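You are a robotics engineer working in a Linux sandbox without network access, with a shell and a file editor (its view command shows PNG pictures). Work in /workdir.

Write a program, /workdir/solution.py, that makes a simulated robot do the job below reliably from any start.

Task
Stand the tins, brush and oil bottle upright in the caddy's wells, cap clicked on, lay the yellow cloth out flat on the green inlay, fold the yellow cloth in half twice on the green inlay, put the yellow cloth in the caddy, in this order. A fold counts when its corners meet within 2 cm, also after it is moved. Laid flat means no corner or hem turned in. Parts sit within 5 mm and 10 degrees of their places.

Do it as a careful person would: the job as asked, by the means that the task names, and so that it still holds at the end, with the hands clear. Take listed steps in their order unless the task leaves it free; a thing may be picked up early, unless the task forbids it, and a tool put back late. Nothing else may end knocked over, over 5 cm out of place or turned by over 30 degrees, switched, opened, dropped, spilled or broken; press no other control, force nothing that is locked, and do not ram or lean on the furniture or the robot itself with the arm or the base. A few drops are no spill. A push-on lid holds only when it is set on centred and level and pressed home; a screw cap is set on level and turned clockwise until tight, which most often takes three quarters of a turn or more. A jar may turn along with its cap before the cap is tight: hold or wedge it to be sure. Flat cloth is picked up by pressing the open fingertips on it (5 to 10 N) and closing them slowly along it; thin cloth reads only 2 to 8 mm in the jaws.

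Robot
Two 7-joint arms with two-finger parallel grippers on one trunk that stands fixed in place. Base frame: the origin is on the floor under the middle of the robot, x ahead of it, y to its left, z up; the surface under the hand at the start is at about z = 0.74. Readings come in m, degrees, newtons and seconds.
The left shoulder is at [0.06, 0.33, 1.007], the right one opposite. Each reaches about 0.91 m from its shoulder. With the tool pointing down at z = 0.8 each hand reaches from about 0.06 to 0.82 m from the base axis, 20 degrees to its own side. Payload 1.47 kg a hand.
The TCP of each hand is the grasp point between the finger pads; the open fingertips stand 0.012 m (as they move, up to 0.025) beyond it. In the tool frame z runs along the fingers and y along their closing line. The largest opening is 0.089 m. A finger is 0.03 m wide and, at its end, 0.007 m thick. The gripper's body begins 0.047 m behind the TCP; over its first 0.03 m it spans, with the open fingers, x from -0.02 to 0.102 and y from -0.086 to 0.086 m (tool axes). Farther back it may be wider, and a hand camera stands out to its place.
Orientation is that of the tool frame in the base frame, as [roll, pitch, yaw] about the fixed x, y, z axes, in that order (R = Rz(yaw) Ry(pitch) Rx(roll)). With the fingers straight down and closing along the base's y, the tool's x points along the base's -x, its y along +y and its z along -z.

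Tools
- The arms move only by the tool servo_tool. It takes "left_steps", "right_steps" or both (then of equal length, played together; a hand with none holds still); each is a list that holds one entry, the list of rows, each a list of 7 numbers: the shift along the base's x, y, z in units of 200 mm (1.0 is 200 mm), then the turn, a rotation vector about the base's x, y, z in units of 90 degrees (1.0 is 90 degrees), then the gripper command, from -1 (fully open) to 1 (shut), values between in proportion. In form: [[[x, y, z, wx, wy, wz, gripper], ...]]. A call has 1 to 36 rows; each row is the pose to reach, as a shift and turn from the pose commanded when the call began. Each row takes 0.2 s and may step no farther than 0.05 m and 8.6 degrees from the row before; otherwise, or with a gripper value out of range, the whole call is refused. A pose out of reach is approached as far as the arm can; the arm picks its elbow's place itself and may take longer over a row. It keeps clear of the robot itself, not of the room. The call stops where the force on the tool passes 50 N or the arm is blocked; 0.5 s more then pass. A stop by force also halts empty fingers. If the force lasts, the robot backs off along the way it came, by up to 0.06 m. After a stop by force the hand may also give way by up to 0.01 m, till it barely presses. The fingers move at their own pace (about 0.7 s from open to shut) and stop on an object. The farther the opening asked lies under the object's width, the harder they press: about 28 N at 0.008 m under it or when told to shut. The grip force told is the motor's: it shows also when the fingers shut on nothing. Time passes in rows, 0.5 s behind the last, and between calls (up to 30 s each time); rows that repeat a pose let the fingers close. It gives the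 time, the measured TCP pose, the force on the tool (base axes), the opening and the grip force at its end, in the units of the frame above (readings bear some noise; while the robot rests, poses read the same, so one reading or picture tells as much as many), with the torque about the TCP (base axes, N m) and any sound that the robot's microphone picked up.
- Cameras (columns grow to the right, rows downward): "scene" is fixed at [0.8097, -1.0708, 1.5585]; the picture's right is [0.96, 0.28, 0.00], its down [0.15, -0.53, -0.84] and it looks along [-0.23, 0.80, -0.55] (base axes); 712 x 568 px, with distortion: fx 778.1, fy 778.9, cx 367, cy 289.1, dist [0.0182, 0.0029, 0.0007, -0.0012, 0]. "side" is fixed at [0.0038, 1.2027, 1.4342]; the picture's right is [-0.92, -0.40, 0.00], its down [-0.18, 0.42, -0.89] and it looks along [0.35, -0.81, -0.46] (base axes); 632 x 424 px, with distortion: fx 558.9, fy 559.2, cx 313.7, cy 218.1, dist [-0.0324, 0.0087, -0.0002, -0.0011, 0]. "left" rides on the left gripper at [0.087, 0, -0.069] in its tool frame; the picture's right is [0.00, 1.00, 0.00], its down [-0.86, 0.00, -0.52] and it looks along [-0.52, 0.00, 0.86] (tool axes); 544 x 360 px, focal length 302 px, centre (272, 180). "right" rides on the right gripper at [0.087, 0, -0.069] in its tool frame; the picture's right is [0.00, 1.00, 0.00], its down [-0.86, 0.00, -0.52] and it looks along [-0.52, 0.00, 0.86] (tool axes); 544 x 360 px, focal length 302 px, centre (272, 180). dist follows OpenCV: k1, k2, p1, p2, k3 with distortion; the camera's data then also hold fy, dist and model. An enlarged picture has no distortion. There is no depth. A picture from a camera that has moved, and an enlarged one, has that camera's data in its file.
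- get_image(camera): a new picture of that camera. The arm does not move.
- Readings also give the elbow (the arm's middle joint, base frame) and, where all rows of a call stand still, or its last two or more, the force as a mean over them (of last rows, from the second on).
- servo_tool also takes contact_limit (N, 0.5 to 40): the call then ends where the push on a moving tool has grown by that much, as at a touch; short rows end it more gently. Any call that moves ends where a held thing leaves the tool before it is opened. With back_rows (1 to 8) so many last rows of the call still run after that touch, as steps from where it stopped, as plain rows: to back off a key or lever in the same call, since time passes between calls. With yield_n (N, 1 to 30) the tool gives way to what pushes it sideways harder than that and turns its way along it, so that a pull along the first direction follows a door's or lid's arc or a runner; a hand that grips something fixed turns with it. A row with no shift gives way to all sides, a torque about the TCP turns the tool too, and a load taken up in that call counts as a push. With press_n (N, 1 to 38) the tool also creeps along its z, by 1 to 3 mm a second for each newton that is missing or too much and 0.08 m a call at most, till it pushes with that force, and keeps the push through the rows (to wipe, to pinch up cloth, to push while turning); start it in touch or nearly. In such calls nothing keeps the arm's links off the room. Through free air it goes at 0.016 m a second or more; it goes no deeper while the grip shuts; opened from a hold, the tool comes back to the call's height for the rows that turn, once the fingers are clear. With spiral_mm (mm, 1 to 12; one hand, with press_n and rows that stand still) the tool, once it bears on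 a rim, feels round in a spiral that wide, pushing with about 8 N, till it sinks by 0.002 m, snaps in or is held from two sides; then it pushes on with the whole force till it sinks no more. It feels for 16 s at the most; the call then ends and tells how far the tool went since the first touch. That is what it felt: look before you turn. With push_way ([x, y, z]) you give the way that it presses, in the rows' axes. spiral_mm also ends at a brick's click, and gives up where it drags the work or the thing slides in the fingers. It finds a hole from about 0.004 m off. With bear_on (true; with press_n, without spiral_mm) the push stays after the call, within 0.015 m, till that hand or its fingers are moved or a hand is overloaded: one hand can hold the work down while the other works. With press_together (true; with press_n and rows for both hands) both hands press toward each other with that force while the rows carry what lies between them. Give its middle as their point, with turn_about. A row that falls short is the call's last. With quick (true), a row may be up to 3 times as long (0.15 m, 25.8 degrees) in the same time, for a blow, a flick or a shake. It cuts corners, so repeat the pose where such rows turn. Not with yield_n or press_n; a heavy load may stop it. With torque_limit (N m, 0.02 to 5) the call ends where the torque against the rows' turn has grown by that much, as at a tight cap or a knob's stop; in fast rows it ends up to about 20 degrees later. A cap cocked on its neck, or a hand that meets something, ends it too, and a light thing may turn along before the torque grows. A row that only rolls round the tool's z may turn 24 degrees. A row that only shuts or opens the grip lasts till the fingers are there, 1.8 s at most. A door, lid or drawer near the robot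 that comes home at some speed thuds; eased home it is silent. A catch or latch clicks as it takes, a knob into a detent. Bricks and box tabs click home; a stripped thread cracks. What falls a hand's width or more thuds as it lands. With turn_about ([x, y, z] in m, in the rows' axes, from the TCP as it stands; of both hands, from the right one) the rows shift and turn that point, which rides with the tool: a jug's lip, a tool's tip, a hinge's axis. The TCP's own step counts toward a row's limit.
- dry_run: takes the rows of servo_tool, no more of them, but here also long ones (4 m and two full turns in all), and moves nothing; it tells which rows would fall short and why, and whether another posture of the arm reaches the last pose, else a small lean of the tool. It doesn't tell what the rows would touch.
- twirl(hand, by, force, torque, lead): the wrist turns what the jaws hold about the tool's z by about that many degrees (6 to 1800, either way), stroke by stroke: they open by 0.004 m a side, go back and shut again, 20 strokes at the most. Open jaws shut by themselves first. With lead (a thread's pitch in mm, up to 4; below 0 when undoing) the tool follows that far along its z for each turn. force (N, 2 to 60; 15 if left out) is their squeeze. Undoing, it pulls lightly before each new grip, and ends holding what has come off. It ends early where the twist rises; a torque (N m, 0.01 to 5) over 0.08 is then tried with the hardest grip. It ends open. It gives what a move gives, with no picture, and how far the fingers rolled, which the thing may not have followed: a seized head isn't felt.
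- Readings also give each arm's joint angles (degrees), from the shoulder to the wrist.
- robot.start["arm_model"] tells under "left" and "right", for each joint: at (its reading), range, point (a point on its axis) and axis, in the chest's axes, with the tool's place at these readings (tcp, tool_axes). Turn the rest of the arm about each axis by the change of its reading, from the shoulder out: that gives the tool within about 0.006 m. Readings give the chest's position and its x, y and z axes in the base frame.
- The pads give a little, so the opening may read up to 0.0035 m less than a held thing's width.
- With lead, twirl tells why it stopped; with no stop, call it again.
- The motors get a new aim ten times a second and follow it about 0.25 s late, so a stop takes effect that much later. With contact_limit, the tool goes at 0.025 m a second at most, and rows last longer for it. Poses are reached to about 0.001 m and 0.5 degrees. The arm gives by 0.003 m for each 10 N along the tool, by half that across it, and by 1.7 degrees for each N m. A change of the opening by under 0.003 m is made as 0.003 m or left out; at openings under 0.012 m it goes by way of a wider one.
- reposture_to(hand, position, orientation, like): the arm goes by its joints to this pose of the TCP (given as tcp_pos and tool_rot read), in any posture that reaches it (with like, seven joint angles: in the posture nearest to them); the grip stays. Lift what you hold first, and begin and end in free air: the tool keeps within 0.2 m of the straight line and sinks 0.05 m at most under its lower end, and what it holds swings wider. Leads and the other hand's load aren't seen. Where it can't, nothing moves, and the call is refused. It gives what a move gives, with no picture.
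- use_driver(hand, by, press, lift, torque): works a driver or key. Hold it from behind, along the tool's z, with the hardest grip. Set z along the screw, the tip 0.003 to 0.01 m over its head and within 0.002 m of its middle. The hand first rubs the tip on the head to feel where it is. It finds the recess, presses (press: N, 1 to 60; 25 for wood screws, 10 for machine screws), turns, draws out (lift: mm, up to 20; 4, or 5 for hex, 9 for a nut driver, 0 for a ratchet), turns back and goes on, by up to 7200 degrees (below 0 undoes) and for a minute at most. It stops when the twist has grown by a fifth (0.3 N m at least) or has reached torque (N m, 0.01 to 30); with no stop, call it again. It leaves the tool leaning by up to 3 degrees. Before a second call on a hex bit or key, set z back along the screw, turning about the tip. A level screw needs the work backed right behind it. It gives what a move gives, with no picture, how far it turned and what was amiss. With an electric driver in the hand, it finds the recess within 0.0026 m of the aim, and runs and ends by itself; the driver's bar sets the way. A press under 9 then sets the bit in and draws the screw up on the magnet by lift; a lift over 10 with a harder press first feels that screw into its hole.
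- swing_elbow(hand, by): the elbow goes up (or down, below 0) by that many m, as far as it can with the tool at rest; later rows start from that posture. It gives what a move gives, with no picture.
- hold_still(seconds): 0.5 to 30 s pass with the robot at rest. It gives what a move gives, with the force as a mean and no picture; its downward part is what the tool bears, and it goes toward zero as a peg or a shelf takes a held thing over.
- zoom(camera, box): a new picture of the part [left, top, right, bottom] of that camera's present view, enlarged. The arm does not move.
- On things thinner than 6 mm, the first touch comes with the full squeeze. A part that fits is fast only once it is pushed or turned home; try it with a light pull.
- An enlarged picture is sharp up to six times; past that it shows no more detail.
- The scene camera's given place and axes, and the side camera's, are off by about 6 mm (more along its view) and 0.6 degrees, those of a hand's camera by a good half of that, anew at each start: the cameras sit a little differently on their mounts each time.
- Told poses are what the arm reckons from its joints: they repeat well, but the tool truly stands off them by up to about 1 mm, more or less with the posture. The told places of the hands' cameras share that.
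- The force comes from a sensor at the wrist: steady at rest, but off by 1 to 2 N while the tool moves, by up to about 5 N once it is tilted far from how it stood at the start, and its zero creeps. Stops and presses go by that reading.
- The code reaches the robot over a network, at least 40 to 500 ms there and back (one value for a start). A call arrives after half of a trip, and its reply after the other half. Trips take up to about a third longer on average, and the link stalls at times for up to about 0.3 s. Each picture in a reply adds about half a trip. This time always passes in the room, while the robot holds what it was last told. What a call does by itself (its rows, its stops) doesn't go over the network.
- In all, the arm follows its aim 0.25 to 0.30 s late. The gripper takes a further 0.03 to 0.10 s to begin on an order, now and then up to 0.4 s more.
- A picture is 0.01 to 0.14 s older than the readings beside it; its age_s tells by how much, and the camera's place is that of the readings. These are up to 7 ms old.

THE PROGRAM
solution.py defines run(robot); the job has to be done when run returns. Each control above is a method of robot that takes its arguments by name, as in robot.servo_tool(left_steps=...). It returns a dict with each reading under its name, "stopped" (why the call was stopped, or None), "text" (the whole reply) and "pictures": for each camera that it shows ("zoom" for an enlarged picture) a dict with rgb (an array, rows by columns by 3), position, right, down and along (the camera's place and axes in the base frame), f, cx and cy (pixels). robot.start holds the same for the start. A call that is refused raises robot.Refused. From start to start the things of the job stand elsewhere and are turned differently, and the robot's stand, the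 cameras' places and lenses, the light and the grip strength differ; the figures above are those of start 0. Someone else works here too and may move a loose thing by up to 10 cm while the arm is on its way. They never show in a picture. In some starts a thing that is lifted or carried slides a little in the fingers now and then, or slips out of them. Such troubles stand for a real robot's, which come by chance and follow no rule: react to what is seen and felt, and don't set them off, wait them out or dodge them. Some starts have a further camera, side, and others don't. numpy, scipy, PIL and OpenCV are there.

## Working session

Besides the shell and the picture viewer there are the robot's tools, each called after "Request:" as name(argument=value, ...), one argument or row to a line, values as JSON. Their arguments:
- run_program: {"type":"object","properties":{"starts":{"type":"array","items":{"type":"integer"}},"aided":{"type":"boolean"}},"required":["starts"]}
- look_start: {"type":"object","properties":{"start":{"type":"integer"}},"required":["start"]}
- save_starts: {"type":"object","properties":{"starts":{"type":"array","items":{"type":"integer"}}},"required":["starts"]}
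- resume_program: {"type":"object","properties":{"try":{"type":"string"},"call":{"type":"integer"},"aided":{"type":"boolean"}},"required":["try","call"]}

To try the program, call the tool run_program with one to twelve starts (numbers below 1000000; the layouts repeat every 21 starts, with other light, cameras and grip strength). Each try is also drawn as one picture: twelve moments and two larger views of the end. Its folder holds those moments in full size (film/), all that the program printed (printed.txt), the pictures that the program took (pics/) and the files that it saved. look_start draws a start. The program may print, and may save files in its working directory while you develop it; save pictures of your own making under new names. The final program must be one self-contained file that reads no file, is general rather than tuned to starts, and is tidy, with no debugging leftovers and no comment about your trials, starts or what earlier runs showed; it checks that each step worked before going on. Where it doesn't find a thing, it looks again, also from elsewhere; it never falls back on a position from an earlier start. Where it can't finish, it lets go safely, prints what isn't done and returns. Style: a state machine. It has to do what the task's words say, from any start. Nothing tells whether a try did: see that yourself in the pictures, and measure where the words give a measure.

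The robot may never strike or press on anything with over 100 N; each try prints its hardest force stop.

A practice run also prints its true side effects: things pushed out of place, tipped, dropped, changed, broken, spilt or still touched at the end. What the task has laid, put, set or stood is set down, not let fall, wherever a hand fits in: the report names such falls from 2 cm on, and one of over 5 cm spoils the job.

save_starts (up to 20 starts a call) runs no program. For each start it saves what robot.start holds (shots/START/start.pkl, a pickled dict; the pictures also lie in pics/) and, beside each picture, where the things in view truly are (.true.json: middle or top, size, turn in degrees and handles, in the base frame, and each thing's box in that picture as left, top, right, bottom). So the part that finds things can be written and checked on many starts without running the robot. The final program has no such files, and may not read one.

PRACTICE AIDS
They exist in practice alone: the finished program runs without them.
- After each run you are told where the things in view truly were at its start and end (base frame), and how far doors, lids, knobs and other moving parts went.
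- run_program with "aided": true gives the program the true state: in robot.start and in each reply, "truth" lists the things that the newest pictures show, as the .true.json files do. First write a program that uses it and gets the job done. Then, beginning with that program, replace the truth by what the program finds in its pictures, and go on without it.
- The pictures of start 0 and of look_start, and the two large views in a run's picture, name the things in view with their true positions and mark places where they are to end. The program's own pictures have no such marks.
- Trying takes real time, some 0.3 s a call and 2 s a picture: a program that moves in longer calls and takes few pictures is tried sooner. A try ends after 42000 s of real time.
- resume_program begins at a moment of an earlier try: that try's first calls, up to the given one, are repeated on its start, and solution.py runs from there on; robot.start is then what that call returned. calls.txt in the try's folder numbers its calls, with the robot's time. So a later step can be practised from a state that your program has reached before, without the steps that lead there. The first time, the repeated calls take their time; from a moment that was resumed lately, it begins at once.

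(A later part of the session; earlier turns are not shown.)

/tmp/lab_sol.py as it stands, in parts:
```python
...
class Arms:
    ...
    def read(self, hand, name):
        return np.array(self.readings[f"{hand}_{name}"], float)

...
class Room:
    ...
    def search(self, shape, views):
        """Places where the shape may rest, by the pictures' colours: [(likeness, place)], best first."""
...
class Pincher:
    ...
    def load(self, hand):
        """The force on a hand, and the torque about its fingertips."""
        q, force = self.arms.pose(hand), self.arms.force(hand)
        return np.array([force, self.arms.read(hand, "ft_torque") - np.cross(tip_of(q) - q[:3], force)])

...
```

```bash
cd /workdir; cat dev/flow.py; python3 dev/flow.py '078*' | cut -c1-420
```

```text
import sys,re,glob,numpy as np
for d in sorted(glob.glob('/workdir/runs/'+sys.argv[1]),key=lambda d:int(d.split('start')[-1])):
    out=[];state=''
    for l in open(d+'/log.txt'):
        t=l.split()
        if not t: continue
        if t[0]=='=====':
            state=t[1]
            m={'settle_cloth':'s','crease_cloth':'K','smooth_cloth':'m','fold_cloth_again':'G','press_cloth':'i','square_cloth':'q','fold_cloth':'F','stow_cloth':'STOW'}.get(state)
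            if m: out.append(m)
        if t[0]=='choose': out.append('c')
        if t[0]=='PINCH' and state=='spread_cloth' and t[1] in('3','4','8','9'): out.append('p' if t[1] in '34' else 'f')
        if t[0]=='TAUT': out.append(f'({float(t[1])*100:.0f})')
        if t[0]=='TROUBLE': out.append('!')
        if t[0]=='UNWIND': out.append('U')
        if t[0]=='SHEET':
            s=f' {t[1][1:]}:{float(t[3])*100:.0f}'
            m=re.search(r'pairs (.*)',l)
            if m:
                p=eval(m.group(1))
                if max(p)<120: s+=f'<<{max(p)}>>'
                elif max(p[:2])<60: s+=f'<{p[0]},{p[1]}>'
            out.append(s)
    print(d.split('start')[-1],''.join(out)[:900])
23 UU!U!!!!!!!!!!
24 U!U 0:20! 1:20c(20) 2:30c(22) 3:45c(29) 4:44c(31) 5:44 6:33c(15) 7:64c(41) 8:58c(32) 9:61c(34) 10:60 11:34c(28) 12:75c(26) 13:100m 14:98c(27) 15:99m 16:96c(27) 17:101m 18:98q 19:100q 20:101F 21:52<3,2>G 24:27<<18>> 25:46 26:31c(32)U 27:82c(27) 28:94c(26)U 29:100m 30:98q 31:100F 32:52<11,6>G
25 U!!!U 0:26 1:30c(38) 2:45c(48) 3:49c(25) 4:80c(39)U 5:68c(21) 6:79c(18) 7:79c(21) 8:81 9:33c(35) 10:61c(26) 11:100m 12:93c(26) 13:92c(27) 14:100m 15:98F 16:52<34,11> 17:31c(37) 18:58c(27) 19:100m 20:96c(27) 21:100mU 22:98q 23:100q 24:101F 25:51<10,7>GU 28:27<<39>> 29:44s 30:44c(38) 31:70c(20) 32:77c(22)
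27 !U 0:18c(35) 1:62c(20) 2:75c(20) 3:84c(22) 4:84c(23) 5:86 6:30c(44) 7:48c(23) 8:49c(28) 9:100m 10:91s 11:97c(28)U 12:100s 13:100m 14:101q 15:101F 16:52<7,5>G 19:26<<25>> 20:31c(15) 21:64c(25) 22:100m 23:92c(27) 24:100m 25:95c(27) 26:100m 27:98q 28:100q 29:101FU 30:52<11,5>G 33:26<<22>>i 34:26<<22>>STOW 35:24<<21>> 36:26<<21>> 37:37c(47) 38:42c(25)U 39:98m 40:97c(26) 41:99m 42:94c(27)
28 UU 0:27 1:44c(27) 2:84c(36) 3:88c(28)U 4:99m 5:97c(27) 6:100m 7:90c(27) 8:99m 9:96c(27) 10:99mU 11:98q 12:99q 13:100F 14:51<5,7>GU 17:27<<26>> 18:34c(36) 19:55c(23) 20:99m 21:93c(27) 22:99m 23:98c(27) 24:100m 25:96c(27) 26:99m 27:97c(26) 28:100m 29:51 30:45c(33) 31:68c(25) 32:78c(26) 33:96m 34:93c(25) 35:99c(27) 36:100mU 37:88s 38:96c(27) 39:101m 40:99q 41:101q 42:101F
29  0:23 1:41c(37) 2:44c(25) 3:96m 4:90c(27) 5:99m 6:93c(26) 7:100m 8:97c(27) 9:100m 10:93c(27) 11:99m 12:93c(27) 13:100m 14:96c(27) 15:100m 16:97c(27) 17:101m 18:100q 19:100q 20:100q 21:100F 22:51<3,3>G 25:27<<25>> 26:48s 27:52c(39) 28:47c(20) 29:76c(21) 30:80c(40) 31:74c(23) 32:85c(23) 33:90c(24) 34:87c(23) 35:90 36:32c(47) 37:38c(22) 38:86c(40)! 39:34c(14)
30  0:30c(34) 1:74c(26) 2:100m 3:99q 4:100F 5:51<4,3>G 8:25<<16>>i 9:25<<16>>STOW 10:25<<12>> 11:26<<12>> 12:28c(30) 13:49c(34) 14:77c(27) 15:78c(28)U 16:81 17:33c(29) 18:35c(26) 19:74c(26)U 20:99m 21:55c(26) 22:100c(28) 23:101m 24:93c(26) 25:99m 26:94c(26) 27:100m 28:97q 29:98FU 30:50<5,8>G 33:25<<12>>i 34:25<<11>>STOW 35:24<<16>> 36:26<<16>> 37:32c(27) 38:81c(37)U 39:93c(28)
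31 !U 0:18c(36) 1:60c(17)U 2:53 3:45c(28) 4:70c(30) 5:82c(28) 6:84c(26)U 7:97m 8:94c(26) 9:98mU 10:52 11:21 12:28c(28) 13:44c(25) 14:47c(39)U 15:42c(47)U 16:46c(25) 17:96m 18:72c(25) 19:96c(26) 20:96m 21:50c(22) 22:84c(26) 23:96c(26) 24:97m 25:90 26:44c(48) 27:42c(25) 28:81c(23)
32 !U 0:23 1:27c(25)U 2:45c(25) 3:97s 4:97c(25) 5:100m 6:99q 7:100F 8:51<4,9>GU 11:27<<29>>i 12:27<<29>>STOW 13:26<<31>> 14:28<<31>> 15:39c(14) 16:52c(28)U 17:93c(28) 18:100m 19:98q 20:100q 21:101F 22:52<20,22>G 25:29<<104>>s 26:29<<104>>c(17) 27:32c(39) 28:49c(39) 29:60c(21) 30:88c(27) 31:99m 32:97c(23) 33:98m 34:90c(26) 35:98m 36:92c(23) 37:98m 38:92 39:35c(20) 40:86c(26)UU 41:100m 42:96c(27)
33  0:24c(38) 1:80c(25) 2:98c(27) 3:100m 4:44c(23) 5:98s 6:99c(26) 7:101m 8:100q 9:101q 10:101F 11:52<7,12>G 14:27<<21>> 15:40c(47) 16:44c(45) 17:55c(19) 18:88c(26) 19:98m 20:96c(26) 21:98m 22:98q 23:98qU 24:98q 25:99F 26:51<13,8>G 29:26<<14>>i 30:26<<13>>STOW 31:26<<21>>
34 U 0:18c(21) 1:37c(37) 2:76c(26) 3:68c(35) 4:66c(26) 5:98c(27) 6:98m 7:95c(27) 8:100m 9:94c(27) 10:98m 11:98c(27) 12:99m 13:92c(27) 14:98m 15:97 16:32c(35) 17:90c! 18:90c(27)
35 UU!!U!U 0:21c(41) 1:48c(19) 2:75c(40)U 3:91c(27) 4:101m 5:98q 6:99F 7:51<8,6>G 10:27<<29>> 11:29c(22) 12:73c(24) 13:85c(23) 14:86c(25) 15:87 16:43c(33) 17:96c(38) 18:94c(27) 19:99c(28)U 20:100m 21:98q 22:100q 23:100qU 24:100F 25:52<12,12>G 28:28<<49>> 29:39c(25) 30:87c(26) 31:100m 32:60c(25) 33:99m 34:97q 35:99F 36:51<2,10>G
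```

```bash
cd /workdir; cat > /tmp/tb.py <<'E'
import re,glob,collections,sys,numpy as np
tot=collections.defaultdict(lambda:np.zeros(5)); kinds=collections.defaultdict(lambda:np.zeros(4))
for d in glob.glob('/workdir/runs/'+sys.argv[1]):
    st='';t0=0
    for l in open(d+'/log.txt'):
        if l.startswith('====='): st=l.split()[1]; tot[st][0]+=1
        m=re.match(r'#\d+ (\w+) t=([\d.]+|None) real(\d+)(.*)',l)
        if m:
            t=float(m.group(2)) if m.group(2)!='None' else t0; dt=t-t0; t0=t
            n=re.search(r' n(\d+) ',m.group(4)); n=int(n.group(1)) if n else 0
            tot[st][1:]+=[dt,int(m.group(3)),1,n*0.2]
            k=m.group(1)+(' press' if 'press_n' in l else ' contact' if 'contact_limit' in l else '')
            kinds[k]+=[1,dt,int(m.group(3)),n*0.2]
for k,v in sorted(tot.items(),key=lambda x:-x[1][2]): print(k,int(v[0]),'robot/real/calls/rows per',(v[1:]/max(v[0],1)).round(1),'total real',v[2])
for k,v in kinds.items(): print(k,v[0],(v[1:]/v[0]).round(1),v[2])
E
python3 /tmp/tb.py '090*'; echo; python3 /tmp/tb.py '078*' | head -30; python3 dev/flow.py '090*' | cut -c1-300
```

```text
spread_cloth 101 robot/real/calls/rows per [ 50.9 365.6  24.3  24.5] total real 36927.0
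fold_cloth_again 12 robot/real/calls/rows per [ 47.2 381.6  24.8  22.9] total real 4579.0
fold_cloth 13 robot/real/calls/rows per [ 40.  237.9  18.3  23.2] total real 3093.0
stow_cloth 8 robot/real/calls/rows per [ 42.6 318.2  22.5  25.6] total real 2546.0
crease_cloth 13 robot/real/calls/rows per [ 32.  169.5  14.6  12.6] total real 2204.0
look_at_cloth 174 robot/real/calls/rows per [ 8.3 10.5  5.4  4.7] total real 1832.0
get_ready 12 robot/real/calls/rows per [39.2 44.7 16.4 28.2] total real 536.0
square_cloth 10 robot/real/calls/rows per [12.6 38.3  7.2  6. ] total real 383.0
press_cloth 8 robot/real/calls/rows per [12.4 47.6  8.   6. ] total real 381.0
find_inlay 12 robot/real/calls/rows per [13.8 15.5  7.4  7.4] total real 186.0
settle_cloth 3 robot/real/calls/rows per [15.5 41.   7.7  8.1] total real 123.0
check_cloth 8 robot/real/calls/rows per [2.7 3.6 2.  1.8] total real 29.0
finish 8 robot/real/calls/rows per [3.  2.4 1.  1.8] total real 19.0
judge_cloth 140 robot/real/calls/rows per [0. 0. 0. 0.] total real 0.0
servo_tool 2500.0 [ 2.5 10.9  1.4] 27281.0
get_image 695.0 [0.  1.8 0. ] 1217.0
zoom 68.0 [0. 1. 0.] 68.0
dry_run 179.0 [0.  1.2 0. ] 211.0
servo_tool press 1205.0 [ 2.3 18.6  1. ] 22362.0
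servo_tool contact 95.0 [ 2.  16.9  1.2] 1608.0
reposture_to 24.0 [4.2 3.8 0. ] 91.0

spread_cloth 212 robot/real/calls/rows per [ 49.7 256.4  24.4  24.6] total real 54349.0
smooth_cloth 65 robot/real/calls/rows per [ 33.8 108.8  22.   18.6] total real 7070.0
fold_cloth_again 16 robot/real/calls/rows per [ 64.8 402.1  33.9  31.2] total real 6433.0
look_at_cloth 369 robot/real/calls/rows per [8.6 9.  5.6 4.9] total real 3307.0
fold_cloth 18 robot/real/calls/rows per [ 40.  176.2  17.8  22.9] total real 3172.0
stow_cloth 5 robot/real/calls/rows per [ 41.7 199.2  23.4  26.2] total real 996.0
take_part 101 robot/real/calls/rows per [10.1  9.4  8.7  5.6] total real 948.0
square_cloth 30 robot/real/calls/rows per [12.1 26.5  7.1  6.2] total real 795.0
carry_part 89 robot/real/calls/rows per [4.8 7.  3.2 3.8] total real 622.0
put_part 84 robot/real/calls/rows per [7.7 7.1 4.2 3.6] total real 594.0
locate_part 102 robot/real/calls/rows per [5.9 5.4 3.9 3.9] total real 555.0
search_part 35 robot/real/calls/rows per [14.   8.5  5.2  5.9] total real 298.0
get_ready 12 robot/real/calls/rows per [27.8 21.8 12.4 20.5] total real 261.0
settle_cloth 8 robot/real/calls/rows per [11.6 30.2  6.2  6.5] total real 242.0
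check_part 70 robot/real/calls/rows per [3.  3.4 3.2 1.9] total real 241.0
click_cap 11 robot/real/calls/rows per [13.4 14.4  5.6  9.1] total real 158.0
find_inlay 11 robot/real/calls/rows per [15.4 12.8  7.5  8.8] total real 141.0
press_cloth 5 robot/real/calls/rows per [10.8 27.8  8.   5.4] total real 139.0
check_cloth 5 robot/real/calls/rows per [2.6 2.4 2.  1.8] total real 12.0
finish 2 robot/real/calls/rows per [10.5  2.   1.   2. ] total real 4.0
next_part 70 robot/real/calls/rows per [0. 0. 0. 0.] total real 0.0
judge_cloth 333 robot/real/calls/rows per [0. 0. 0. 0.] total real 0.0
servo_tool 6333.0 [2.5 7.1 1.4] 44668.0
get_image 1954.0 [0.  1.1 0. ] 2143.0
zoom 492.0 [0.  0.7 0. ] 350.0
dry_run 823.0 [0.  0.7 0. ] 559.0
servo_tool contact 368.0 [2.3 6.4 1.5] 2369.0
servo_tool press 2576.0 [ 2.1 11.7  0.9] 30105.0
reposture_to 47.0 [4.1 3.  0. ] 143.0
0  0:17c(45) 1:49c(23) 2:52c(26) 3:88c(24) 4:88c(27) 5:97c(27) 6:98K 7:93c(26) 8:97q 9:97F 10:50<6,15>GU 13:26<<30>>i 14:26<<30>>STOW 15:26<<21>>
1 U 0:22c(31) 1:70c(32) 2:83c(27) 3:80c(27)U 4:100K 5:98c(27) 6:101F 7:51<5,6>G 10:45<13,7> 11:41c(36)UU 12:51c(48) 13:52c(25) 14:96s 15:98c(26) 16:100c(26) 17:99c(25) 18:99s 19:99K 20:96c(25)U 21:99q 22:100F 23:51<21,9>G
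2 U 0:20c(24) 1:57c(26) 2:66c! 3:50c(20) 4:57c(27) 5:72c(25) 6:90c(27) 7:100K 8:99c(27) 9:100q 10:100F 11:51<9,18>GU 14:26<<13>>i 15:26<<11>>STOW 16:25<<16>>
5 U! 0:22 1:30c(38) 2:49c(24) 3:96c(27)U 4:98K 5:97c(28)U 6:101q 7:99q 8:100F 9:51<4,2>G 12:26<<11>>i 13:26<<11>>STOW 14:26<<17>>
6 !U 0:18c(32) 1:72c(32) 2:71c(39) 3:48c(47) 4:48c(26) 5:95c(27) 6:101K 7:99c(26) 8:100q 9:100F 10:51<6,8>G 13:26<<12>>i 14:26<<13>>STOW 15:25<<10>>
9  0:30c(37)U 1:56c(25) 2:92c(27) 3:101K 4:100c(27) 5:101F 6:51<3,4>G 9:26<<14>>i 10:26<<14>>STOW 11:26<<9>>
10  0:18c(36) 1:44c(26) 2:100K 3:99c(27) 4:101F 5:51<4,9>G 8:23<4,9> 9:41c(31) 10:53c(28)U 11:50c(43) 12:52!! 13:52c!! 14:52c(25) 15:67c(38) 16:83c(26)UU 17:89c(27) 18:99K 19:97c(27)U 20:100F
11  0:22 1:26 2:40c(44) 3:47c(26) 4:90c(27)U 5:98K 6:95c(27) 7:99q 8:99F 9:51<6,7>G 12:26<<11>>i 13:26<<11>>STOW 14:25<<16>>
13 U 0:17c(20) 1:33c(34) 2:70c(28) 3:83c(28) 4:100K 5:99c(27) 6:100q 7:100q 8:100F 9:51<5,5>G 12:26<<12>>i 13:26<<11>>STOW 14:24<<15>>
15 U 0:17c(14) 1:23c(39) 2:58c(25) 3:92c(26) 4:96c(25) 5:93c(25) 6:95c(26) 7:94c(25)U 8:95c(25) 9:93c(25) 10:95 11:42c(46)U 12:44c(24) 13:93c(25) 14:94c(26) 15:94c(25)
18  0:23c(24) 1:71c(38)U 2:93c(26) 3:96c(27) 4:100s 5:100K 6:98c(26) 7:101F 8:52<15,5>G 11:26<<17>>i 12:26<<15>>STOW 13:25<<22>>
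20 U 0:25 1:39c(32) 2:96c(39) 3:91c(25) 4:98c(27) 5:100K 6:98c(26) 7:100q 8:100F 9:51<14,6>G 12:47<15,19> 13:29c(38) 14:40c(34) 15:47c(47) 16:52c(26)
```

```bash
cd /workdir; grep -v '^#.*\(get_image\|zoom\)' runs/078_start23/log.txt | grep -n -A14 -B30 -m1 'no way' | cut -c1-330
```

```text
173-#123 dry_run t=None real1 right hand would fall short: row 9, 10, 11, 12, 13 (row 9: the arm is stretched; short by 0.024 m and 0.0 degrees; another posture of the arm reaches the last pose)
174-#124 dry_run t=None real1 right hand would fall short: row 10, 11, 12, 13, 14 (row 10: joint 6, 7 at its end (1 is at the shoulder); short by 0.025 m and 0.0 degrees; another posture of the arm reaches the last pose)
175-#125 dry_run t=None real1 right hand would fall short: row 9, 10, 11, 12, 13 (row 9: the arm is stretched; short by 0.024 m and 0.0 degrees; another posture of the arm reaches the last pose)
176-#126 dry_run t=None real1 right hand would fall short: row 9, 10, 11, 12, 13 (row 9: the arm is stretched; short by 0.024 m and 1.0 degrees; another posture of the arm reaches the last pose)
177-#127 dry_run t=None real1 right hand would fall short: row 9, 10, 11, 12, 13 (row 9: joint 6, 7 at its end (1 is at the shoulder); short by 0.022 m and 1.0 degrees; another posture of the arm reaches the last pose)
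178-#128 dry_run t=None real0 right hand would fall short: row 10, 11, 12, 13, 14 (row 10: joint 6, 7 at its end (1 is at the shoulder); short by 0.059 m and 0.0 degrees; another posture of the arm reaches the last pose)
179-#129 dry_run t=None real1 right hand would fall short: row 8, 9, 10, 11, 12 (row 8: the arm is stretched; short by 0.024 m and 0.0 degrees; another posture of the arm reaches the last pose)
180-#130 dry_run t=None real1 right hand would fall short: row 10, 11, 12, 13, 14 (row 10: joint 7 at its end (1 is at the shoulder); short by 0.024 m and 1.0 degrees; another posture of the arm reaches the last pose)
181-#131 dry_run t=None real1 right hand would fall short: row 9, 10, 11, 12, 13 (row 9: the arm is stretched; short by 0.025 m and 1.0 degrees; another posture of the arm reaches the last pose)
182-#132 dry_run t=None real1 right hand would fall short: row 10, 11, 12, 13, 14 (row 10: joint 6, 7 at its end (1 is at the shoulder); short by 0.041 m and 2.0 degrees; another posture of the arm reaches the last pose)
183-#133 dry_run t=None real1 right hand would fall short: row 9, 10 (row 9: joint 7 at its end (1 is at the shoulder); short by 0.019 m and 0.0 degrees; another posture of the arm reaches the last pose)
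184-#134 dry_run t=None real0 right hand would fall short: row 10, 11 (row 10: joint 6, 7 at its end (1 is at the shoulder); short by 0.029 m and 0.0 degrees; another posture of the arm reaches the last pose)
185-#135 dry_run t=None real1 right hand would fall short: row 9, 10 (row 9: the arm is stretched; short by 0.02 m and 0.0 degrees; another posture of the arm reaches the last pose)
186-#136 dry_run t=None real0 right hand would fall short: row 9, 10 (row 9: the arm is stretched; short by 0.02 m and 1.0 degrees; another posture of the arm reaches the last pose)
187-#137 dry_run t=None real0 right hand would fall short: row 10, 11 (row 10: joint 6, 7 at its end (1 is at the shoulder); short by 0.069 m and 0.0 degrees; another posture of the arm reaches the last pose)
188-#138 dry_run t=None real1 right hand would fall short: row 8, 9 (row 8: the arm is stretched; short by 0.02 m and 0.0 degrees; another posture of the arm reaches the last pose)
189-#139 dry_run t=None real0 right hand would fall short: row 10, 11 (row 10: the arm is stretched; short by 0.018 m and 1.0 degrees; another posture of the arm reaches the last pose)
190-#140 dry_run t=None real0 right hand would fall short: row 9, 10 (row 9: the arm is stretched; short by 0.02 m and 1.0 degrees; another posture of the arm reaches the last pose)
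191-#141 dry_run t=None real0 right hand would fall short: row 10, 11 (row 10: joint 6, 7 at its end (1 is at the shoulder); short by 0.058 m and 4.0 degrees; another posture of the arm reaches the last pose)
192-#142 dry_run t=None real1 right hand would fall short: row 9, 10 (row 9: joint 7 at its end (1 is at the shoulder); short by 0.02 m and 1.0 degrees; another posture of the arm reaches the last pose)
193-#143 dry_run t=None real0 right hand would fall short: row 9, 10 (row 9: the arm is stretched; short by 0.087 m and 0.0 degrees; another posture of the arm reaches the last pose)
194-#144 dry_run t=None real0 right hand would fall short: row 10, 11 (row 10: joint 6, 7 at its end (1 is at the shoulder); short by 0.089 m and 0.0 degrees; another posture of the arm reaches the last pose)
195-#145 dry_run t=None real0 right hand would fall short: row 9, 10 (row 9: the arm is stretched; short by 0.087 m and 0.0 degrees; another posture of the arm reaches the last pose)
196-#146 dry_run t=None real0 right hand would fall short: row 9, 10 (row 9: the arm is stretched; short by 0.087 m and 5.0 degrees; another posture of the arm reaches the last pose)
197-#147 dry_run t=None real0 right hand would fall short: row 9, 10, 11 (row 9: joint 6, 7 at its end (1 is at the shoulder); short by 0.03 m and 0.0 degrees; another posture of the arm reaches the last pose)
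198-#148 dry_run t=None real0 right hand would fall short: row 8, 9 (row 8: the arm is stretched; short by 0.087 m and 0.0 degrees; another posture of the arm reaches the last pose)
199-#149 dry_run t=None real0 right hand would fall short: row 10, 11 (row 10: joint 7 at its end (1 is at the shoulder); short by 0.086 m and 5.0 degrees; another posture of the arm reaches the last pose)
200-#150 dry_run t=None real0 right hand would fall short: row 9, 10 (row 9: the arm is stretched; short by 0.087 m and 5.0 degrees; another posture of the arm reaches the last pose)
201-#151 dry_run t=None real0 right hand would fall short: row 9, 10, 11 (row 9: joint 6, 7 at its end (1 is at the shoulder); short by 0.014 m and 1.0 degrees; another posture of the arm reaches the last pose)
202-#152 dry_run t=None real0 right hand would fall short: row 9, 10 (row 9: the arm is stretched; short by 0.087 m and 5.0 degrees; another posture of the arm reaches the last pose)
203:TROUBLE no way was found to carry the oil bottle
204-===== search_part oil bottle 152
205-#153 servo_tool t=258.9 real1  n6 R[0.523, -0.2967, 1.115][45, 22, 22] F[0.2, 1.0, 0.5] w0.0888 g0.1
206-   caddy check [-2.2  0.8 -0. ] -0.06 0.84
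207-#155 servo_tool t=262.4 real2  n10 R[0.4317, -0.2002, 1.1137][0, 31, 0] F[0.1, 0.5, -0.1] w0.0888 g0.1
208-   survey 1 oil bottle [(np.float64(0.67), [0.472, -0.399, 0.781])]
209-   survey 1 bottle cap [(np.float64(0.71), [0.54, -0.404, 0.748])]
210-===== locate_part oil bottle 156
211-#157 servo_tool t=267.3 real3  n15 R[0.4516, -0.433, 0.9071][60, 15, 27] F[0.3, 0.7, 0.6] w0.0888 g0.1
212-   locate oil bottle [ 0.4728 -0.3993  0.7807] [ 0. -0.  1.] 0.94 0.87
213-      vs truth [ 0.8  0.7 -1.3] truth [0.472, -0.4, 0.782] -4.0 0
214-===== take_part oil bottle 159
215-#160 dry_run t=None real1 right hand would fall short: row 9, 10, 11, 12, 13 (row 9: the arm is stretched; short by 0.024 m and 0.0 degrees; another posture of the arm reaches the last pose)
216-#161 dry_run t=None real1 right hand would fall short: row 10, 11, 12, 13, 14 (row 10: joint 7 at its end (1 is at the shoulder); short by 0.03 m and 0.0 degrees; another posture of the arm reaches the last pose)
217-#162 dry_run t=None real1 right hand would fall short: row 9, 10, 11, 12, 13 (row 9: the arm is stretched; short by 0.025 m and 0.0 degrees; another posture of the arm reaches the last pose)
```

```bash
cd /workdir; grep -n 'UNW\|=====\|route\|caddy \[' runs/078_start23/log.txt | head -60 | cut -c1-260; sed -n 160,173p runs/078_start23/log.txt | cut -c1-260; for d in runs/*_start2 runs/*_start23; do if grep -q 'route oil' $d/log.txt 2>/dev/null; then echo $d; grep -h 'route oil\|no way' $d/log.txt | head -3| cut -c1-300; fi; done
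```

```text
1:===== get_ready None 0
14:   caddy [ 0.69971887 -0.27016576  0.76493966] -0.0915799617454062 0.8884673748103187 [-0.00179201  0.00625357 -0.0060009  -0.00092221  0.00650337 -0.0059913 ]
15:===== next_part None 12
16:===== search_part polish tin 12
19:   UNWIND right [ 114.5   29.6 -135.2  118.2   51.2   75.9  -77.7]
21:   UNWOUND right [  7.9 -19.6 -11.7 121.2  22.6  58.8 -57.6]
31:===== locate_part polish tin 18
37:===== take_part polish tin 21
39:   route polish tin take [0.514, -0.209, 0.789, -0.0, -0.0, -0.0, 0.069] put [0.611, -0.368, 0.794, -0.0, -0.0, -0.0, 0.059] way z [0.824, 0.824] [0. 0. 1.]
46:===== carry_part polish tin 27
53:===== put_part polish tin 30
59:===== check_part polish tin 34
66:   UNWIND right [-134.7   27.7  138.7  122.1    2.5   55.3  -42.4]
68:   UNWOUND right [ 20.4 -21.1 -22.  121.6  17.4  57.3 -53.5]
78:   caddy [ 0.69961313 -0.27043003  0.7648282 ] -0.05407646611882934 0.8361669242658424 []
85:===== search_part polish tin 51
88:   UNWIND right [ 137.9   22.4 -151.   119.7   40.4   67.2  -70.6]
90:   UNWOUND right [ 20.4 -21.3 -22.  121.8  16.8  57.  -53.5]
100:===== locate_part polish tin 57
106:===== check_part polish tin 60
113:===== next_part polish tin 63
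114:===== locate_part wax tin 63
120:===== take_part wax tin 66
122:   route wax tin take [0.52, -0.338, 0.79, 0.0, -0.0, 0.0, 0.061] put [0.68, -0.368, 0.795, -0.0, -0.0, -0.0, 0.051] way z [0.825, 0.825, 0.825, 0.825] [0. 0. 1.]
129:===== carry_part wax tin 72
136:===== put_part wax tin 75
142:===== check_part wax tin 79
149:===== next_part wax tin 82
150:===== locate_part brush 82
156:===== take_part brush 85
158:   route brush take [0.517, -0.091, 0.766, -3.346, 1.638, -0.096, 0.036] put [0.64, -0.228, 0.771, -90.0, -0.0, -1.641, 0.026] way z [0.804, 0.804] [-0.   -1.    0.03]
165:===== carry_part brush 91
172:===== put_part brush 94
178:===== locate_part brush 98
184:===== take_part brush 101
186:   route brush take [0.641, -0.251, 0.776, 90.029, -0.02, 40.359, 0.036] put [0.786, -0.348, 0.801, 120.0, 24.0, -41.569, 0.026] way z [0.82, 0.843] [0. 0. 1.]
194:===== carry_part brush 108
201:===== put_part brush 111
207:===== check_part brush 115
215:===== next_part brush 119
216:===== locate_part oil bottle 119
222:===== take_part oil bottle 122
254:===== search_part oil bottle 152
262:===== locate_part oil bottle 156
268:===== take_part oil bottle 159
300:===== search_part oil bottle 189
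308:===== locate_part oil bottle 193
314:===== take_part oil bottle 196
346:===== search_part oil bottle 226
354:===== locate_part oil bottle 230
360:===== take_part oil bottle 233
392:===== search_part oil bottle 263
400:===== locate_part oil bottle 267
406:===== take_part oil bottle 270
438:===== search_part oil bottle 300
446:===== locate_part oil bottle 304
452:===== take_part oil bottle 307
484:===== search_part oil bottle 337
492:===== locate_part oil bottle 341
498:===== take_part oil bottle 344
#88 get_image t=None real1 {'camera': 'right'}
#89 zoom t=None real1 {'camera': 'right', 'box': [111, 59, 439, 276]}
   hover [-0.7 -0.   0. ] 0.1 0.91
#90 servo_tool t=179.2 real2 {'contact_limit': 5} n8 R[0.517, -0.0919, 0.7664][-3, 2, 0] F[0.2, 0.4, -0.2] w0.0365 g0.1
#91 servo_tool t=181.0 real1  n2 R[0.5157, -0.0915, 0.7664][-4, 2, 0] F[0.0, 0.1, -0.1] w0.0136 g16.5
===== carry_part brush 91
#92 servo_tool t=185.5 real5  n18 R[0.6395, -0.2277, 0.8039][-89, 0, -2] F[-0.4, 0.1, 0.0] w0.0136 g17.0
#93 get_image t=None real1 {'camera': 'right'}
#94 zoom t=None real1 {'camera': 'right', 'box': [79, 70, 472, 329]}
   held [-2.  -0.   1.1] 0.5 0.79
      vs truth [ 0.9 -0.4 -1.2] truth [0.639, -0.238, 0.786] -82.0 88
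      vs truth [ 0.9  1.6 -2.4] truth [0.639, -0.238, 0.786] -82.0 88
===== put_part brush 94
#95 servo_tool t=187.7 real1  n1 R[0.6399, -0.2288, 0.8037][-90, 0, -1] F[-0.1, 0.1, -0.2] w0.0136 g16.3
```

```bash
cd /workdir; grep -v '^#.*\(get_image\|zoom\|dry_run\)' runs/078_start25/log.txt | awk '/===== find_inlay/{exit} {print}' | grep -n -B22 -A6 'TROUBLE' | cut -c1-250 | head -130
```

```text
15-===== search_part polish tin 13
16-#14 servo_tool t=37.1 real3  n18 R[0.5614, -0.3122, 1.048][-11, 14, 14] F[0.2, 0.1, 0.0] w0.0888 g0.2
17-#15 servo_tool t=39.9 real2  n10 R[0.5233, -0.298, 1.1155][45, 22, 22] F[0.5, 0.2, 0.1] w0.0888 g0.1
18-   caddy check [ 0.1  0.  -0. ] 0.04 0.95
19-#17 servo_tool t=43.2 real2  n10 R[0.4314, -0.2001, 1.1158][0, 31, 0] F[0.3, 0.4, -0.1] w0.0888 g0.1
20-   survey 1 polish tin [(np.float64(0.81), [0.454, -0.124, 0.761])]
21-   survey 1 wax tin [(np.float64(0.84), [0.446, -0.206, 0.762])]
22-   survey 1 brush [(np.float64(0.79), [0.468, 0.046, 0.748])]
23-   survey 1 oil bottle [(np.float64(0.65), [0.472, -0.32, 0.781])]
24-   survey 1 bottle cap [(np.float64(0.74), [0.474, -0.362, 0.748])]
25-===== locate_part polish tin 18
26-#19 servo_tool t=47.9 real3  n10 R[0.4259, -0.0957, 0.8872][-45, 22, -22] F[0.3, 0.2, 0.1] w0.0888 g0.0
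27-   locate polish tin [ 0.4546 -0.1242  0.7613] [ 0. -0.  1.] 1.0 0.99
28-      vs truth [-0.4 -0.2 -0.7] truth [0.455, -0.124, 0.762] -156.0 0
29-===== take_part polish tin 21
30-   route polish tin take [0.455, -0.124, 0.789, 0.0, -0.0, 0.0, 0.069] put [0.559, -0.318, 0.794, -0.0, 0.0, -0.0, 0.059] way z [0.824, 0.824, 0.824, 0.824] [0. 0. 1.]
31-#23 servo_tool t=53.9 real3  n15 R[0.4543, -0.1248, 0.8177][0, 0, 0] F[0.1, 0.1, -0.1] w0.0675 g0.0
32-   hover [-0.1 -0.   0. ] 0.0 0.83
33-#26 servo_tool t=57.1 real2 {'contact_limit': 5} n7 R[0.455, -0.1238, 0.7885][0, 0, 0] F[0.0, -0.1, 0.0] w0.0675 g0.0
34-#27 servo_tool t=58.5 real1  n2 R[0.4543, -0.125, 0.7896][0, 0, 0] F[-0.3, -0.1, -0.1] w0.0477 g22.4
35-===== carry_part polish tin 27
36-#28 servo_tool t=61.5 real3  n15 R[0.5692, -0.258, 0.8232][0, 0, 0] F[-0.4, -0.9, -0.4] w0.0387 g0.0 | stopped in row 13 (right hand): the held thing left the tool; the commanded pose is now the measured one
37:TROUBLE the right hand did not arrive (stopped in row 13 (right hand): the held thing left the tool; the commanded pose is now the measured one)
38-#29 servo_tool t=63.0 real1  n2 R[0.5689, -0.2579, 0.8234][0, 0, 0] F[-0.3, -0.2, 0.0] w0.0507 g0.0
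39-#30 servo_tool t=64.4 real1  n3 R[0.5686, -0.2576, 0.871][0, 0, 0] F[-0.1, 0.1, -0.1] w0.0507 g0.0
40-===== search_part polish tin 30
41-#31 servo_tool t=67.7 real2  n12 R[0.5233, -0.2982, 1.1156][45, 22, 22] F[-0.1, -0.1, 0.0] w0.0888 g0.0
42-   caddy check [ 0.2  0.1 -0. ] 0.01 0.97
43-#33 servo_tool t=71.0 real2  n10 R[0.4313, -0.2004, 1.1153][0, 31, 0] F[0.3, -0.4, 0.0] w0.0888 g0.1
--
79-      vs truth [ 0.1 -0.6 -0.2] truth [0.447, -0.205, 0.762] 150.0 0
80-===== take_part wax tin 56
81-   route wax tin take [0.447, -0.206, 0.79, -0.0, -0.0, -0.0, 0.061] put [0.628, -0.318, 0.795, 0.0, -0.0, -0.0, 0.051] way z [0.825, 0.825, 0.825, 0.825] [0. 0. 1.]
82-#58 servo_tool t=108.3 real3  n17 R[0.4474, -0.2054, 0.8207][0, 0, 0] F[0.3, 0.0, 0.0] w0.0624 g0.0
83-   hover [-0.8  0.3  0. ] 0.0 0.81
84-#61 servo_tool t=111.7 real2 {'contact_limit': 5} n8 R[0.4469, -0.2056, 0.7902][0, 0, 0] F[0.0, -0.2, 0.1] w0.0624 g0.1
85-#62 servo_tool t=113.5 real2  n2 R[0.4469, -0.2049, 0.7903][0, 0, 0] F[0.1, -0.3, 0.0] w0.0387 g27.5
86-===== carry_part wax tin 62
87-#63 servo_tool t=117.4 real4  n15 R[0.6279, -0.3175, 0.826][0, 0, 0] F[-0.7, 1.7, 2.8] w0.0387 g28.3
88-   held [-2.3  0.   0.6] 4.0 0.44
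89-      vs truth [ 1.7 -0.9  9.5] truth [0.626, -0.317, 0.788] 150.0 14
90-      vs truth [-0.6 -0.9  8.9] truth [0.626, -0.317, 0.788] 150.0 14
91-===== put_part wax tin 65
92-#66 servo_tool t=119.4 real1  n1 R[0.6276, -0.3176, 0.826][0, 0, 0] F[0.7, 2.0, 2.0] w0.0387 g27.3
93-#67 servo_tool t=121.5 real2 {'contact_limit': 4} n9 R[0.628, -0.318, 0.8088][0, 0, 0] F[0.2, 0.6, 0.2] w0.0387 g27.3 | stopped in row 6 (right hand): the force on the tool changed by as much as was asked; the commanded pose now lies on the row's 
94-   put short 13.5
95-#68 servo_tool t=138.9 real20 {'press_n': 8, 'push_way': [0, 0, -1], 'spiral_mm': 4} n2 R[0.6291, -0.3174, 0.8052][1, 0, 0] F[-1.0, -1.1, 8.4] w0.0387 g27.7 | the right tool went since the first touch: [0.0008, 0.0008, -0.0037]
96-#69 servo_tool t=140.0 real1  n1 R[0.6291, -0.3174, 0.8052][2, 0, 0] F[-0.5, -1.8, 7.4] w0.0387 g27.4
97-#70 servo_tool t=141.2 real1 {'contact_limit': 4} n3 R[0.6286, -0.3162, 0.8054][1, 0, 0] F[-0.1, -0.4, 0.5] w0.0387 g27.8 | stopped in row 2 (right hand): the force on the tool changed by as much as was asked; the commanded pose now lies on the ro
98-   spiral short 10.1
99-#71 servo_tool t=158.6 real20 {'press_n': 8, 'push_way': [0, 0, -1], 'spiral_mm': 7} n2 R[0.6221, -0.3146, 0.8049][1, 0, 0] F[-1.9, -1.7, 8.4] w0.0387 g28.5 | the right tool went since the first touch: [-0.0064, 0.0017, -0.0002]
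100-   spiral short 9.6
101:TROUBLE the wax tin does not go home
102-#72 servo_tool t=162.4 real4  n15 R[0.4457, -0.2023, 0.8281][0, 0, 0] F[0.1, -0.5, -0.5] w0.0387 g27.5
103-#73 servo_tool t=163.5 real1  n1 R[0.4475, -0.2054, 0.8279][0, 0, 0] F[0.0, -0.2, -0.3] w0.0387 g28.3
104-#74 servo_tool t=166.2 real3 {'contact_limit': 4} n11 R[0.4472, -0.2064, 0.8][0, 0, 0] F[0.1, -0.4, 0.8] w0.0387 g27.5 | stopped in row 9 (right hand): the force on the tool changed by as much as was asked; the commanded pose now lies on the row'
105-#75 servo_tool t=167.6 real1  n2 R[0.4472, -0.2063, 0.7999][0, 0, 0] F[0.0, -0.3, -0.3] w0.0504 g0.0
106-#76 servo_tool t=169.3 real1  n4 R[0.4473, -0.2059, 0.8721][0, 0, 0] F[-0.2, -0.2, 0.0] w0.0504 g0.2
107-===== search_part wax tin 76
--
113-#84 servo_tool t=184.6 real1  n3 R[0.6263, -0.3458, 0.9315][0, 31, 0] F[0.6, 0.0, 0.1] w0.0888 g0.1
114-#86 servo_tool t=189.5 real3  n18 R[0.643, -0.3891, 0.9276][-95, 4, 0] F[0.8, -0.4, 0.5] w0.0888 g0.0
115-#87 servo_tool t=191.0 real1  n3 R[0.647, -0.3955, 0.9278][-110, 0, 0] F[0.6, -0.1, 0.0] w0.0888 g0.0
116-   caddy [ 0.65784503 -0.27673607  0.76532209] 5.284231165846089 0.9243336199484092 []
117-#89 servo_tool t=196.1 real3  n18 R[0.4617, -0.2277, 1.0884][-15, 27, 0] F[0.6, -0.1, -0.1] w0.0888 g0.1
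118-#90 servo_tool t=197.5 real1  n3 R[0.4315, -0.2, 1.1156][0, 31, 0] F[0.6, 0.2, 0.3] w0.0888 g0.1
119-   survey 1 wax tin [(np.float64(0.85), [0.449, -0.207, 0.762])]
120-   survey 1 brush [(np.float64(0.81), [0.469, 0.046, 0.748])]
121-   survey 1 oil bottle [(np.float64(0.65), [0.472, -0.32, 0.781])]
122-   survey 1 bottle cap [(np.float64(0.79), [0.474, -0.363, 0.748])]
123-===== locate_part wax tin 91
124-#92 servo_tool t=202.7 real3  n14 R[0.4297, -0.1729, 0.8881][-60, 16, -27] F[0.3, -0.4, 0.1] w0.0888 g0.1
125-   locate wax tin [ 0.4489 -0.2072  0.7618] [0. 0. 1.] 1.0 0.99
126-      vs truth [-0.1 -1.2 -0.2] truth [0.449, -0.206, 0.762] 150.0 0
127-===== take_part wax tin 94
128-   route wax tin take [0.449, -0.207, 0.79, 0.0, -0.0, -0.0, 0.061] put [0.647, -0.376, 0.795, -0.0, 0.0, -0.0, 0.051] way z [0.825, 0.825, 0.825, 0.825] [0. 0. 1.]
129-#96 servo_tool t=208.5 real3  n17 R[0.4489, -0.2076, 0.8195][0, 0, 0] F[0.1, 0.4, 0.1] w0.0603 g0.0
130-   hover [-0.7  0.2  0. ] 0.0 0.8
131-#99 servo_tool t=211.7 real2 {'contact_limit': 5} n7 R[0.448, -0.2065, 0.7905][0, 0, 0] F[0.4, -0.1, 0.2] w0.0603 g0.1
132-#100 servo_tool t=213.5 real2  n2 R[0.4489, -0.2074, 0.7904][0, 0, 0] F[0.5, -0.1, 0.2] w0.0387 g27.1
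133-===== carry_part wax tin 100
134-#101 servo_tool t=215.4 real2  n16 R[0.5036, -0.2325, 0.8242][0, 0, 0] F[0.4, 0.0, 0.3] w0.0309 g0.0 | stopped in row 6 (right hand): the held thing left the tool; the commanded pose is now the measured one
135:TROUBLE the right hand did not arrive (stopped in row 6 (right hand): the held thing left the tool; the commanded pose is now the measured one)
136-#102 servo_tool t=216.8 real1  n2 R[0.5036, -0.2326, 0.8242][0, 0, 0] F[0.1, -0.1, -0.1] w0.0429 g0.0
137-#103 servo_tool t=218.3 real1  n3 R[0.5037, -0.2328, 0.8729][0, 0, 0] F[0.5, -0.3, 0.4] w0.0423 g0.1
138-===== search_part wax tin 103
139-#104 servo_tool t=221.6 real2  n12 R[0.5224, -0.297, 1.1154][45, 22, 22] F[0.7, -0.2, 0.4] w0.0888 g0.0
140-   caddy check [ 0.5 -0.1 -0. ] 0.0 0.92
141-#106 servo_tool t=224.9 real2  n10 R[0.4319, -0.2005, 1.1151][0, 31, 0] F[0.4, 0.0, 0.3] w0.0888 g0.1
```

```bash
cd /workdir; ls runs/078_start25; for d in runs/*_start2 runs/*_start23; do f=$(ls $d/log.txt $d/printed.txt 2>/dev/null); if grep -q 'route oil' $f 2>/dev/null; then echo $d; grep -h 'route oil\|no way' $f | head -3| cut -c1-300; fi; done; sed -n 215,232p runs/078_start23/log.txt | cut -c1-200; grep -h 'route oil' runs/078*/log.txt | cut -c1-250; python3 - <<'E'
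import pickle
s=pickle.load(open('/workdir/shots/23/start.pkl','rb'))
m=s['arm_model']['right']
print({k:(v if k!='joints' else [j['range'] for j in v]) for k,v in m.items()} if isinstance(m,dict) else m)
E
cat > /tmp/sl.py <<'E'
import glob,re
for f in sorted(glob.glob('/workdir/runs/*/log.txt')+glob.glob('/workdir/runs/*/printed.txt')):
    L=open(f).read().split('\n')
    for i,l in enumerate(L):
        if l.startswith('   held') and i+1<len(L) and 'vs truth' in L[i+1]:
            v=[float(x) for x in re.search(r'\[(.*?)\]',L[i+1]).group(1).split()]
            if max(map(abs,v))>4: print(f.split('/')[3],l.strip(),'|',L[i+1].strip()[:90])
E
python3 /tmp/sl.py | tail -40; grep -h '^   held' runs/078*/log.txt | awk '{print $NF}' | sort -n | tr '\n' ' '
```

```text
calls.txt
film
film.png
k00_look.pkl
k01_look.pkl
k02_look.pkl
k03_look.pkl
k04_look.pkl
k05_look.pkl
k06_look.pkl
k07_look.pkl
k08_look.pkl
k09_look.pkl
k10_look.pkl
k11_look.pkl
k12_look.pkl
k13_look.pkl
k14_look.pkl
k15_look.pkl
k16_look.pkl
k17_look.pkl
k18_look.pkl
k19_look.pkl
k20_look.pkl
k21_look.pkl
k22_look.pkl
k23_look.pkl
k24_look.pkl
k25_look.pkl
k26_side.pkl
k27_side.pkl
k28_look.pkl
k29_look.pkl
k30_look.pkl
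k31_look.pkl
k32_look.pkl
log.txt
pics
printed.txt
solution.py
===== next_part brush 119
===== locate_part oil bottle 119
#120 servo_tool t=241.7 real3  n18 R[0.4539, -0.4335, 0.9071][60, 16, 27] F[0.3, 0.0, 0.8] w0.0888 g0.1
#121 get_image t=None real1 {'camera': 'right'}
#122 zoom t=None real1 {'camera': 'right', 'box': [169, 107, 369, 240]}
   locate oil bottle [ 0.473  -0.3994  0.7807] [ 0. -0.  1.] 0.96 0.86
      vs truth [ 1.   0.6 -1.3] truth [0.472, -0.4, 0.782] -4.0 0
===== take_part oil bottle 122
#123 dry_run t=None real1 right hand would fall short: row 9, 10, 11, 12, 13 (row 9: the arm is stretched; short by 0.024 m and 0.0 degrees; another posture of the arm reaches the last pose)
#124 dry_run t=None real1 right hand would fall short: row 10, 11, 12, 13, 14 (row 10: joint 6, 7 at its end (1 is at the shoulder); short by 0.025 m and 0.0 degrees; another posture of the arm reache
#125 dry_run t=None real1 right hand would fall short: row 9, 10, 11, 12, 13 (row 9: the arm is stretched; short by 0.024 m and 0.0 degrees; another posture of the arm reaches the last pose)
#126 dry_run t=None real1 right hand would fall short: row 9, 10, 11, 12, 13 (row 9: the arm is stretched; short by 0.024 m and 1.0 degrees; another posture of the arm reaches the last pose)
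#127 dry_run t=None real1 right hand would fall short: row 9, 10, 11, 12, 13 (row 9: joint 6, 7 at its end (1 is at the shoulder); short by 0.022 m and 1.0 degrees; another posture of the arm reaches 
#128 dry_run t=None real0 right hand would fall short: row 10, 11, 12, 13, 14 (row 10: joint 6, 7 at its end (1 is at the shoulder); short by 0.059 m and 0.0 degrees; another posture of the arm reache
#129 dry_run t=None real1 right hand would fall short: row 8, 9, 10, 11, 12 (row 8: the arm is stretched; short by 0.024 m and 0.0 degrees; another posture of the arm reaches the last pose)
#130 dry_run t=None real1 right hand would fall short: row 10, 11, 12, 13, 14 (row 10: joint 7 at its end (1 is at the shoulder); short by 0.024 m and 1.0 degrees; another posture of the arm reaches t
#131 dry_run t=None real1 right hand would fall short: row 9, 10, 11, 12, 13 (row 9: the arm is stretched; short by 0.025 m and 1.0 degrees; another posture of the arm reaches the last pose)
#132 dry_run t=None real1 right hand would fall short: row 10, 11, 12, 13, 14 (row 10: joint 6, 7 at its end (1 is at the shoulder); short by 0.041 m and 2.0 degrees; another posture of the arm reache
   route oil bottle take [0.481, -0.375, 0.796, 0.0, -0.0, 0.0, 0.052] put [0.689, -0.418, 0.801, 0.0, -0.0, -0.0, 0.042] way z [0.831, 0.831, 0.831, 0.831] [0. 0. 1.]
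   route oil bottle take [0.472, -0.319, 0.795, 0.0, 0.0, -0.0, 0.052] put [0.709, -0.37, 0.8, -0.0, 0.0, -0.0, 0.042] way z [0.83, 0.83, 0.83, 0.83] [0. 0. 1.]
   route oil bottle take [0.449, -0.354, 0.796, 0.0, -0.0, 0.0, 0.052] put [0.69, -0.416, 0.801, 0.0, -0.0, -0.0, 0.042] way z [0.831, 0.831, 0.831, 0.831] [0. 0. 1.]
   route oil bottle take [0.432, -0.45, 0.795, -0.0, 0.0, 0.0, 0.052] put [0.69, -0.417, 0.8, 0.0, -0.0, -0.0, 0.042] way z [0.83, 0.83, 0.83, 0.83] [0. 0. 1.]
   route oil bottle take [0.392, -0.306, 0.797, -0.0, 0.0, 0.0, 0.052] put [0.64, -0.317, 0.802, 0.0, 0.0, -0.0, 0.042] way z [0.832, 0.832, 0.832, 0.832] [0. 0. 1.]
   route oil bottle take [0.333, -0.3, 0.795, 0.0, 0.0, -0.0, 0.052] put [0.59, -0.367, 0.8, -0.0, 0.0, -0.0, 0.042] way z [0.83, 0.83, 0.83, 0.83] [0. 0. 1.]
   route oil bottle take [0.304, -0.252, 0.796, 0.0, -0.0, 0.0, 0.052] put [0.591, -0.418, 0.801, 0.0, 0.0, -0.0, 0.042] way z [0.831, 0.831, 0.831, 0.831] [0. 0. 1.]
   route oil bottle take [0.501, -0.39, 0.796, -0.0, 0.0, 0.0, 0.052] put [0.74, -0.419, 0.801, 0.0, -0.0, -0.0, 0.042] way z [0.831, 0.831, 0.831, 0.831] [0. 0. 1.]
   route oil bottle take [0.671, -0.345, 0.8, 0.0, 33.0, -0.0, 0.052] put [0.726, -0.419, 0.8, -0.0, 33.0, -0.0, 0.042] way z [0.83, 0.83] [0. 0. 1.]
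   route oil bottle take [0.4, -0.422, 0.795, -0.0, -0.0, -0.0, 0.052] put [0.639, -0.418, 0.8, -0.0, -0.0, -0.0, 0.042] way z [0.83, 0.83, 0.83, 0.83] [0. 0. 1.]
   route oil bottle take [0.471, -0.281, 0.795, 0.0, 0.0, -0.0, 0.052] put [0.691, -0.318, 0.8, -0.0, 0.0, -0.0, 0.042] way z [0.83, 0.83, 0.83, 0.83] [0. 0. 1.]
   route oil bottle take [0.41, -0.416, 0.797, -0.0, 0.0, 0.0, 0.052] put [0.641, -0.368, 0.802, -0.0, -0.0, -0.0, 0.042] way z [0.832, 0.832, 0.832, 0.832] [0. 0. 1.]
{'at': [71.33, -49.76, -38.76, 126.09, -28.71, 95.74, -139.03], 'range': [[-175.0, 175.0], [-116.0, 118.0], [-175.0, 175.0], [-3.0, 181.0], [-175.0, 175.0], [-95.0, 178.0], [-175.0, 175.0]], 'point': [[0.06, -0.33, 0.0], [0.06, -0.33, 0.0], [-0.0116, -0.5419, 0.1893], [0.028, -0.5274, 0.2205], [0.3052, -0.3375, 0.3225], [0.3052, -0.3375, 0.3225], [0.3628, -0.2878, 0.2256]], 'axis': [[0.0, 0.0, 1.0], [-0.9474, 0.3201, 0.0], [-0.2443, -0.7232, 0.646], [-0.6093, 0.6328, 0.4779], [0.7535, 0.6497, 0.1004], [-0.653, 0.7574, 0.0], [0.0003, 0.0003, -1.0]], 'slides': [False, False, False, False, False, False, False], 'tcp': [0.3629, -0.2878, 0.0758], 'tool_axes': [[-1.0, 0.0034, -0.0003], [0.0034, 1.0, 0.0003], [0.0003, 0.0003, -1.0]]}
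010_start20 held [ 0.6  0.  -0.2] 1.1 0.53 | vs truth [-33.    0.3  -0.6] truth [0.64, -0.237, 0.786] -6.0 89
010_start20 held [ 1.4 -0.   0.5] 1.9 0.56 | vs truth [-34.7   0.5  -0.8] truth [0.642, -0.237, 0.785] -2.0 88
010_start20 held [-5.6  0.  -8.2] 3.2 0.37 | vs truth [  0.5   0.7 -12. ] truth [0.547, -0.238, 0.797] -90.0 72
061_start20 held [ 1.5 -0.   2.6] 0.8 0.45 | vs truth [-34.8  -0.5   0.2] truth [0.642, -0.237, 0.784] -1.0 88
061_start8 held [-1.3 -0.  -1.7] 0.4 0.13 | vs truth [-1.7  6.9  2.4] truth [0.698, -0.325, 0.828] -44.0 11
078_start25 held [-2.3  0.   0.6] 4.0 0.44 | vs truth [ 1.7 -0.9  9.5] truth [0.626, -0.317, 0.788] 150.0 14
0.24 0.29 0.3 0.31 0.32 0.32 0.34 0.36 0.37 0.38 0.38 0.38 0.43 0.44 0.44 0.44 0.44 0.44 0.44 0.44 0.48 0.48 0.48 0.48 0.48 0.48 0.51 0.52 0.52 0.52 0.52 0.52 0.52 0.54 0.54 0.55 0.56 0.56 0.58 0.6 0.64 0.64 0.66 0.68 0.69 0.69 0.69 0.69 0.69 0.7 0.71 0.77 0.77 0.79 0.79 0.82 0.83 0.84 0.84 0.84 0.85 0.85 0.85 0.86 0.86 0.88 0.89 0.91 0.91 0.92 0.93 0.94 0.95 0.95 0.95 0.96 0.97 0.97 0.97 1.0 1.0 1.0 1.0 1.0 
```

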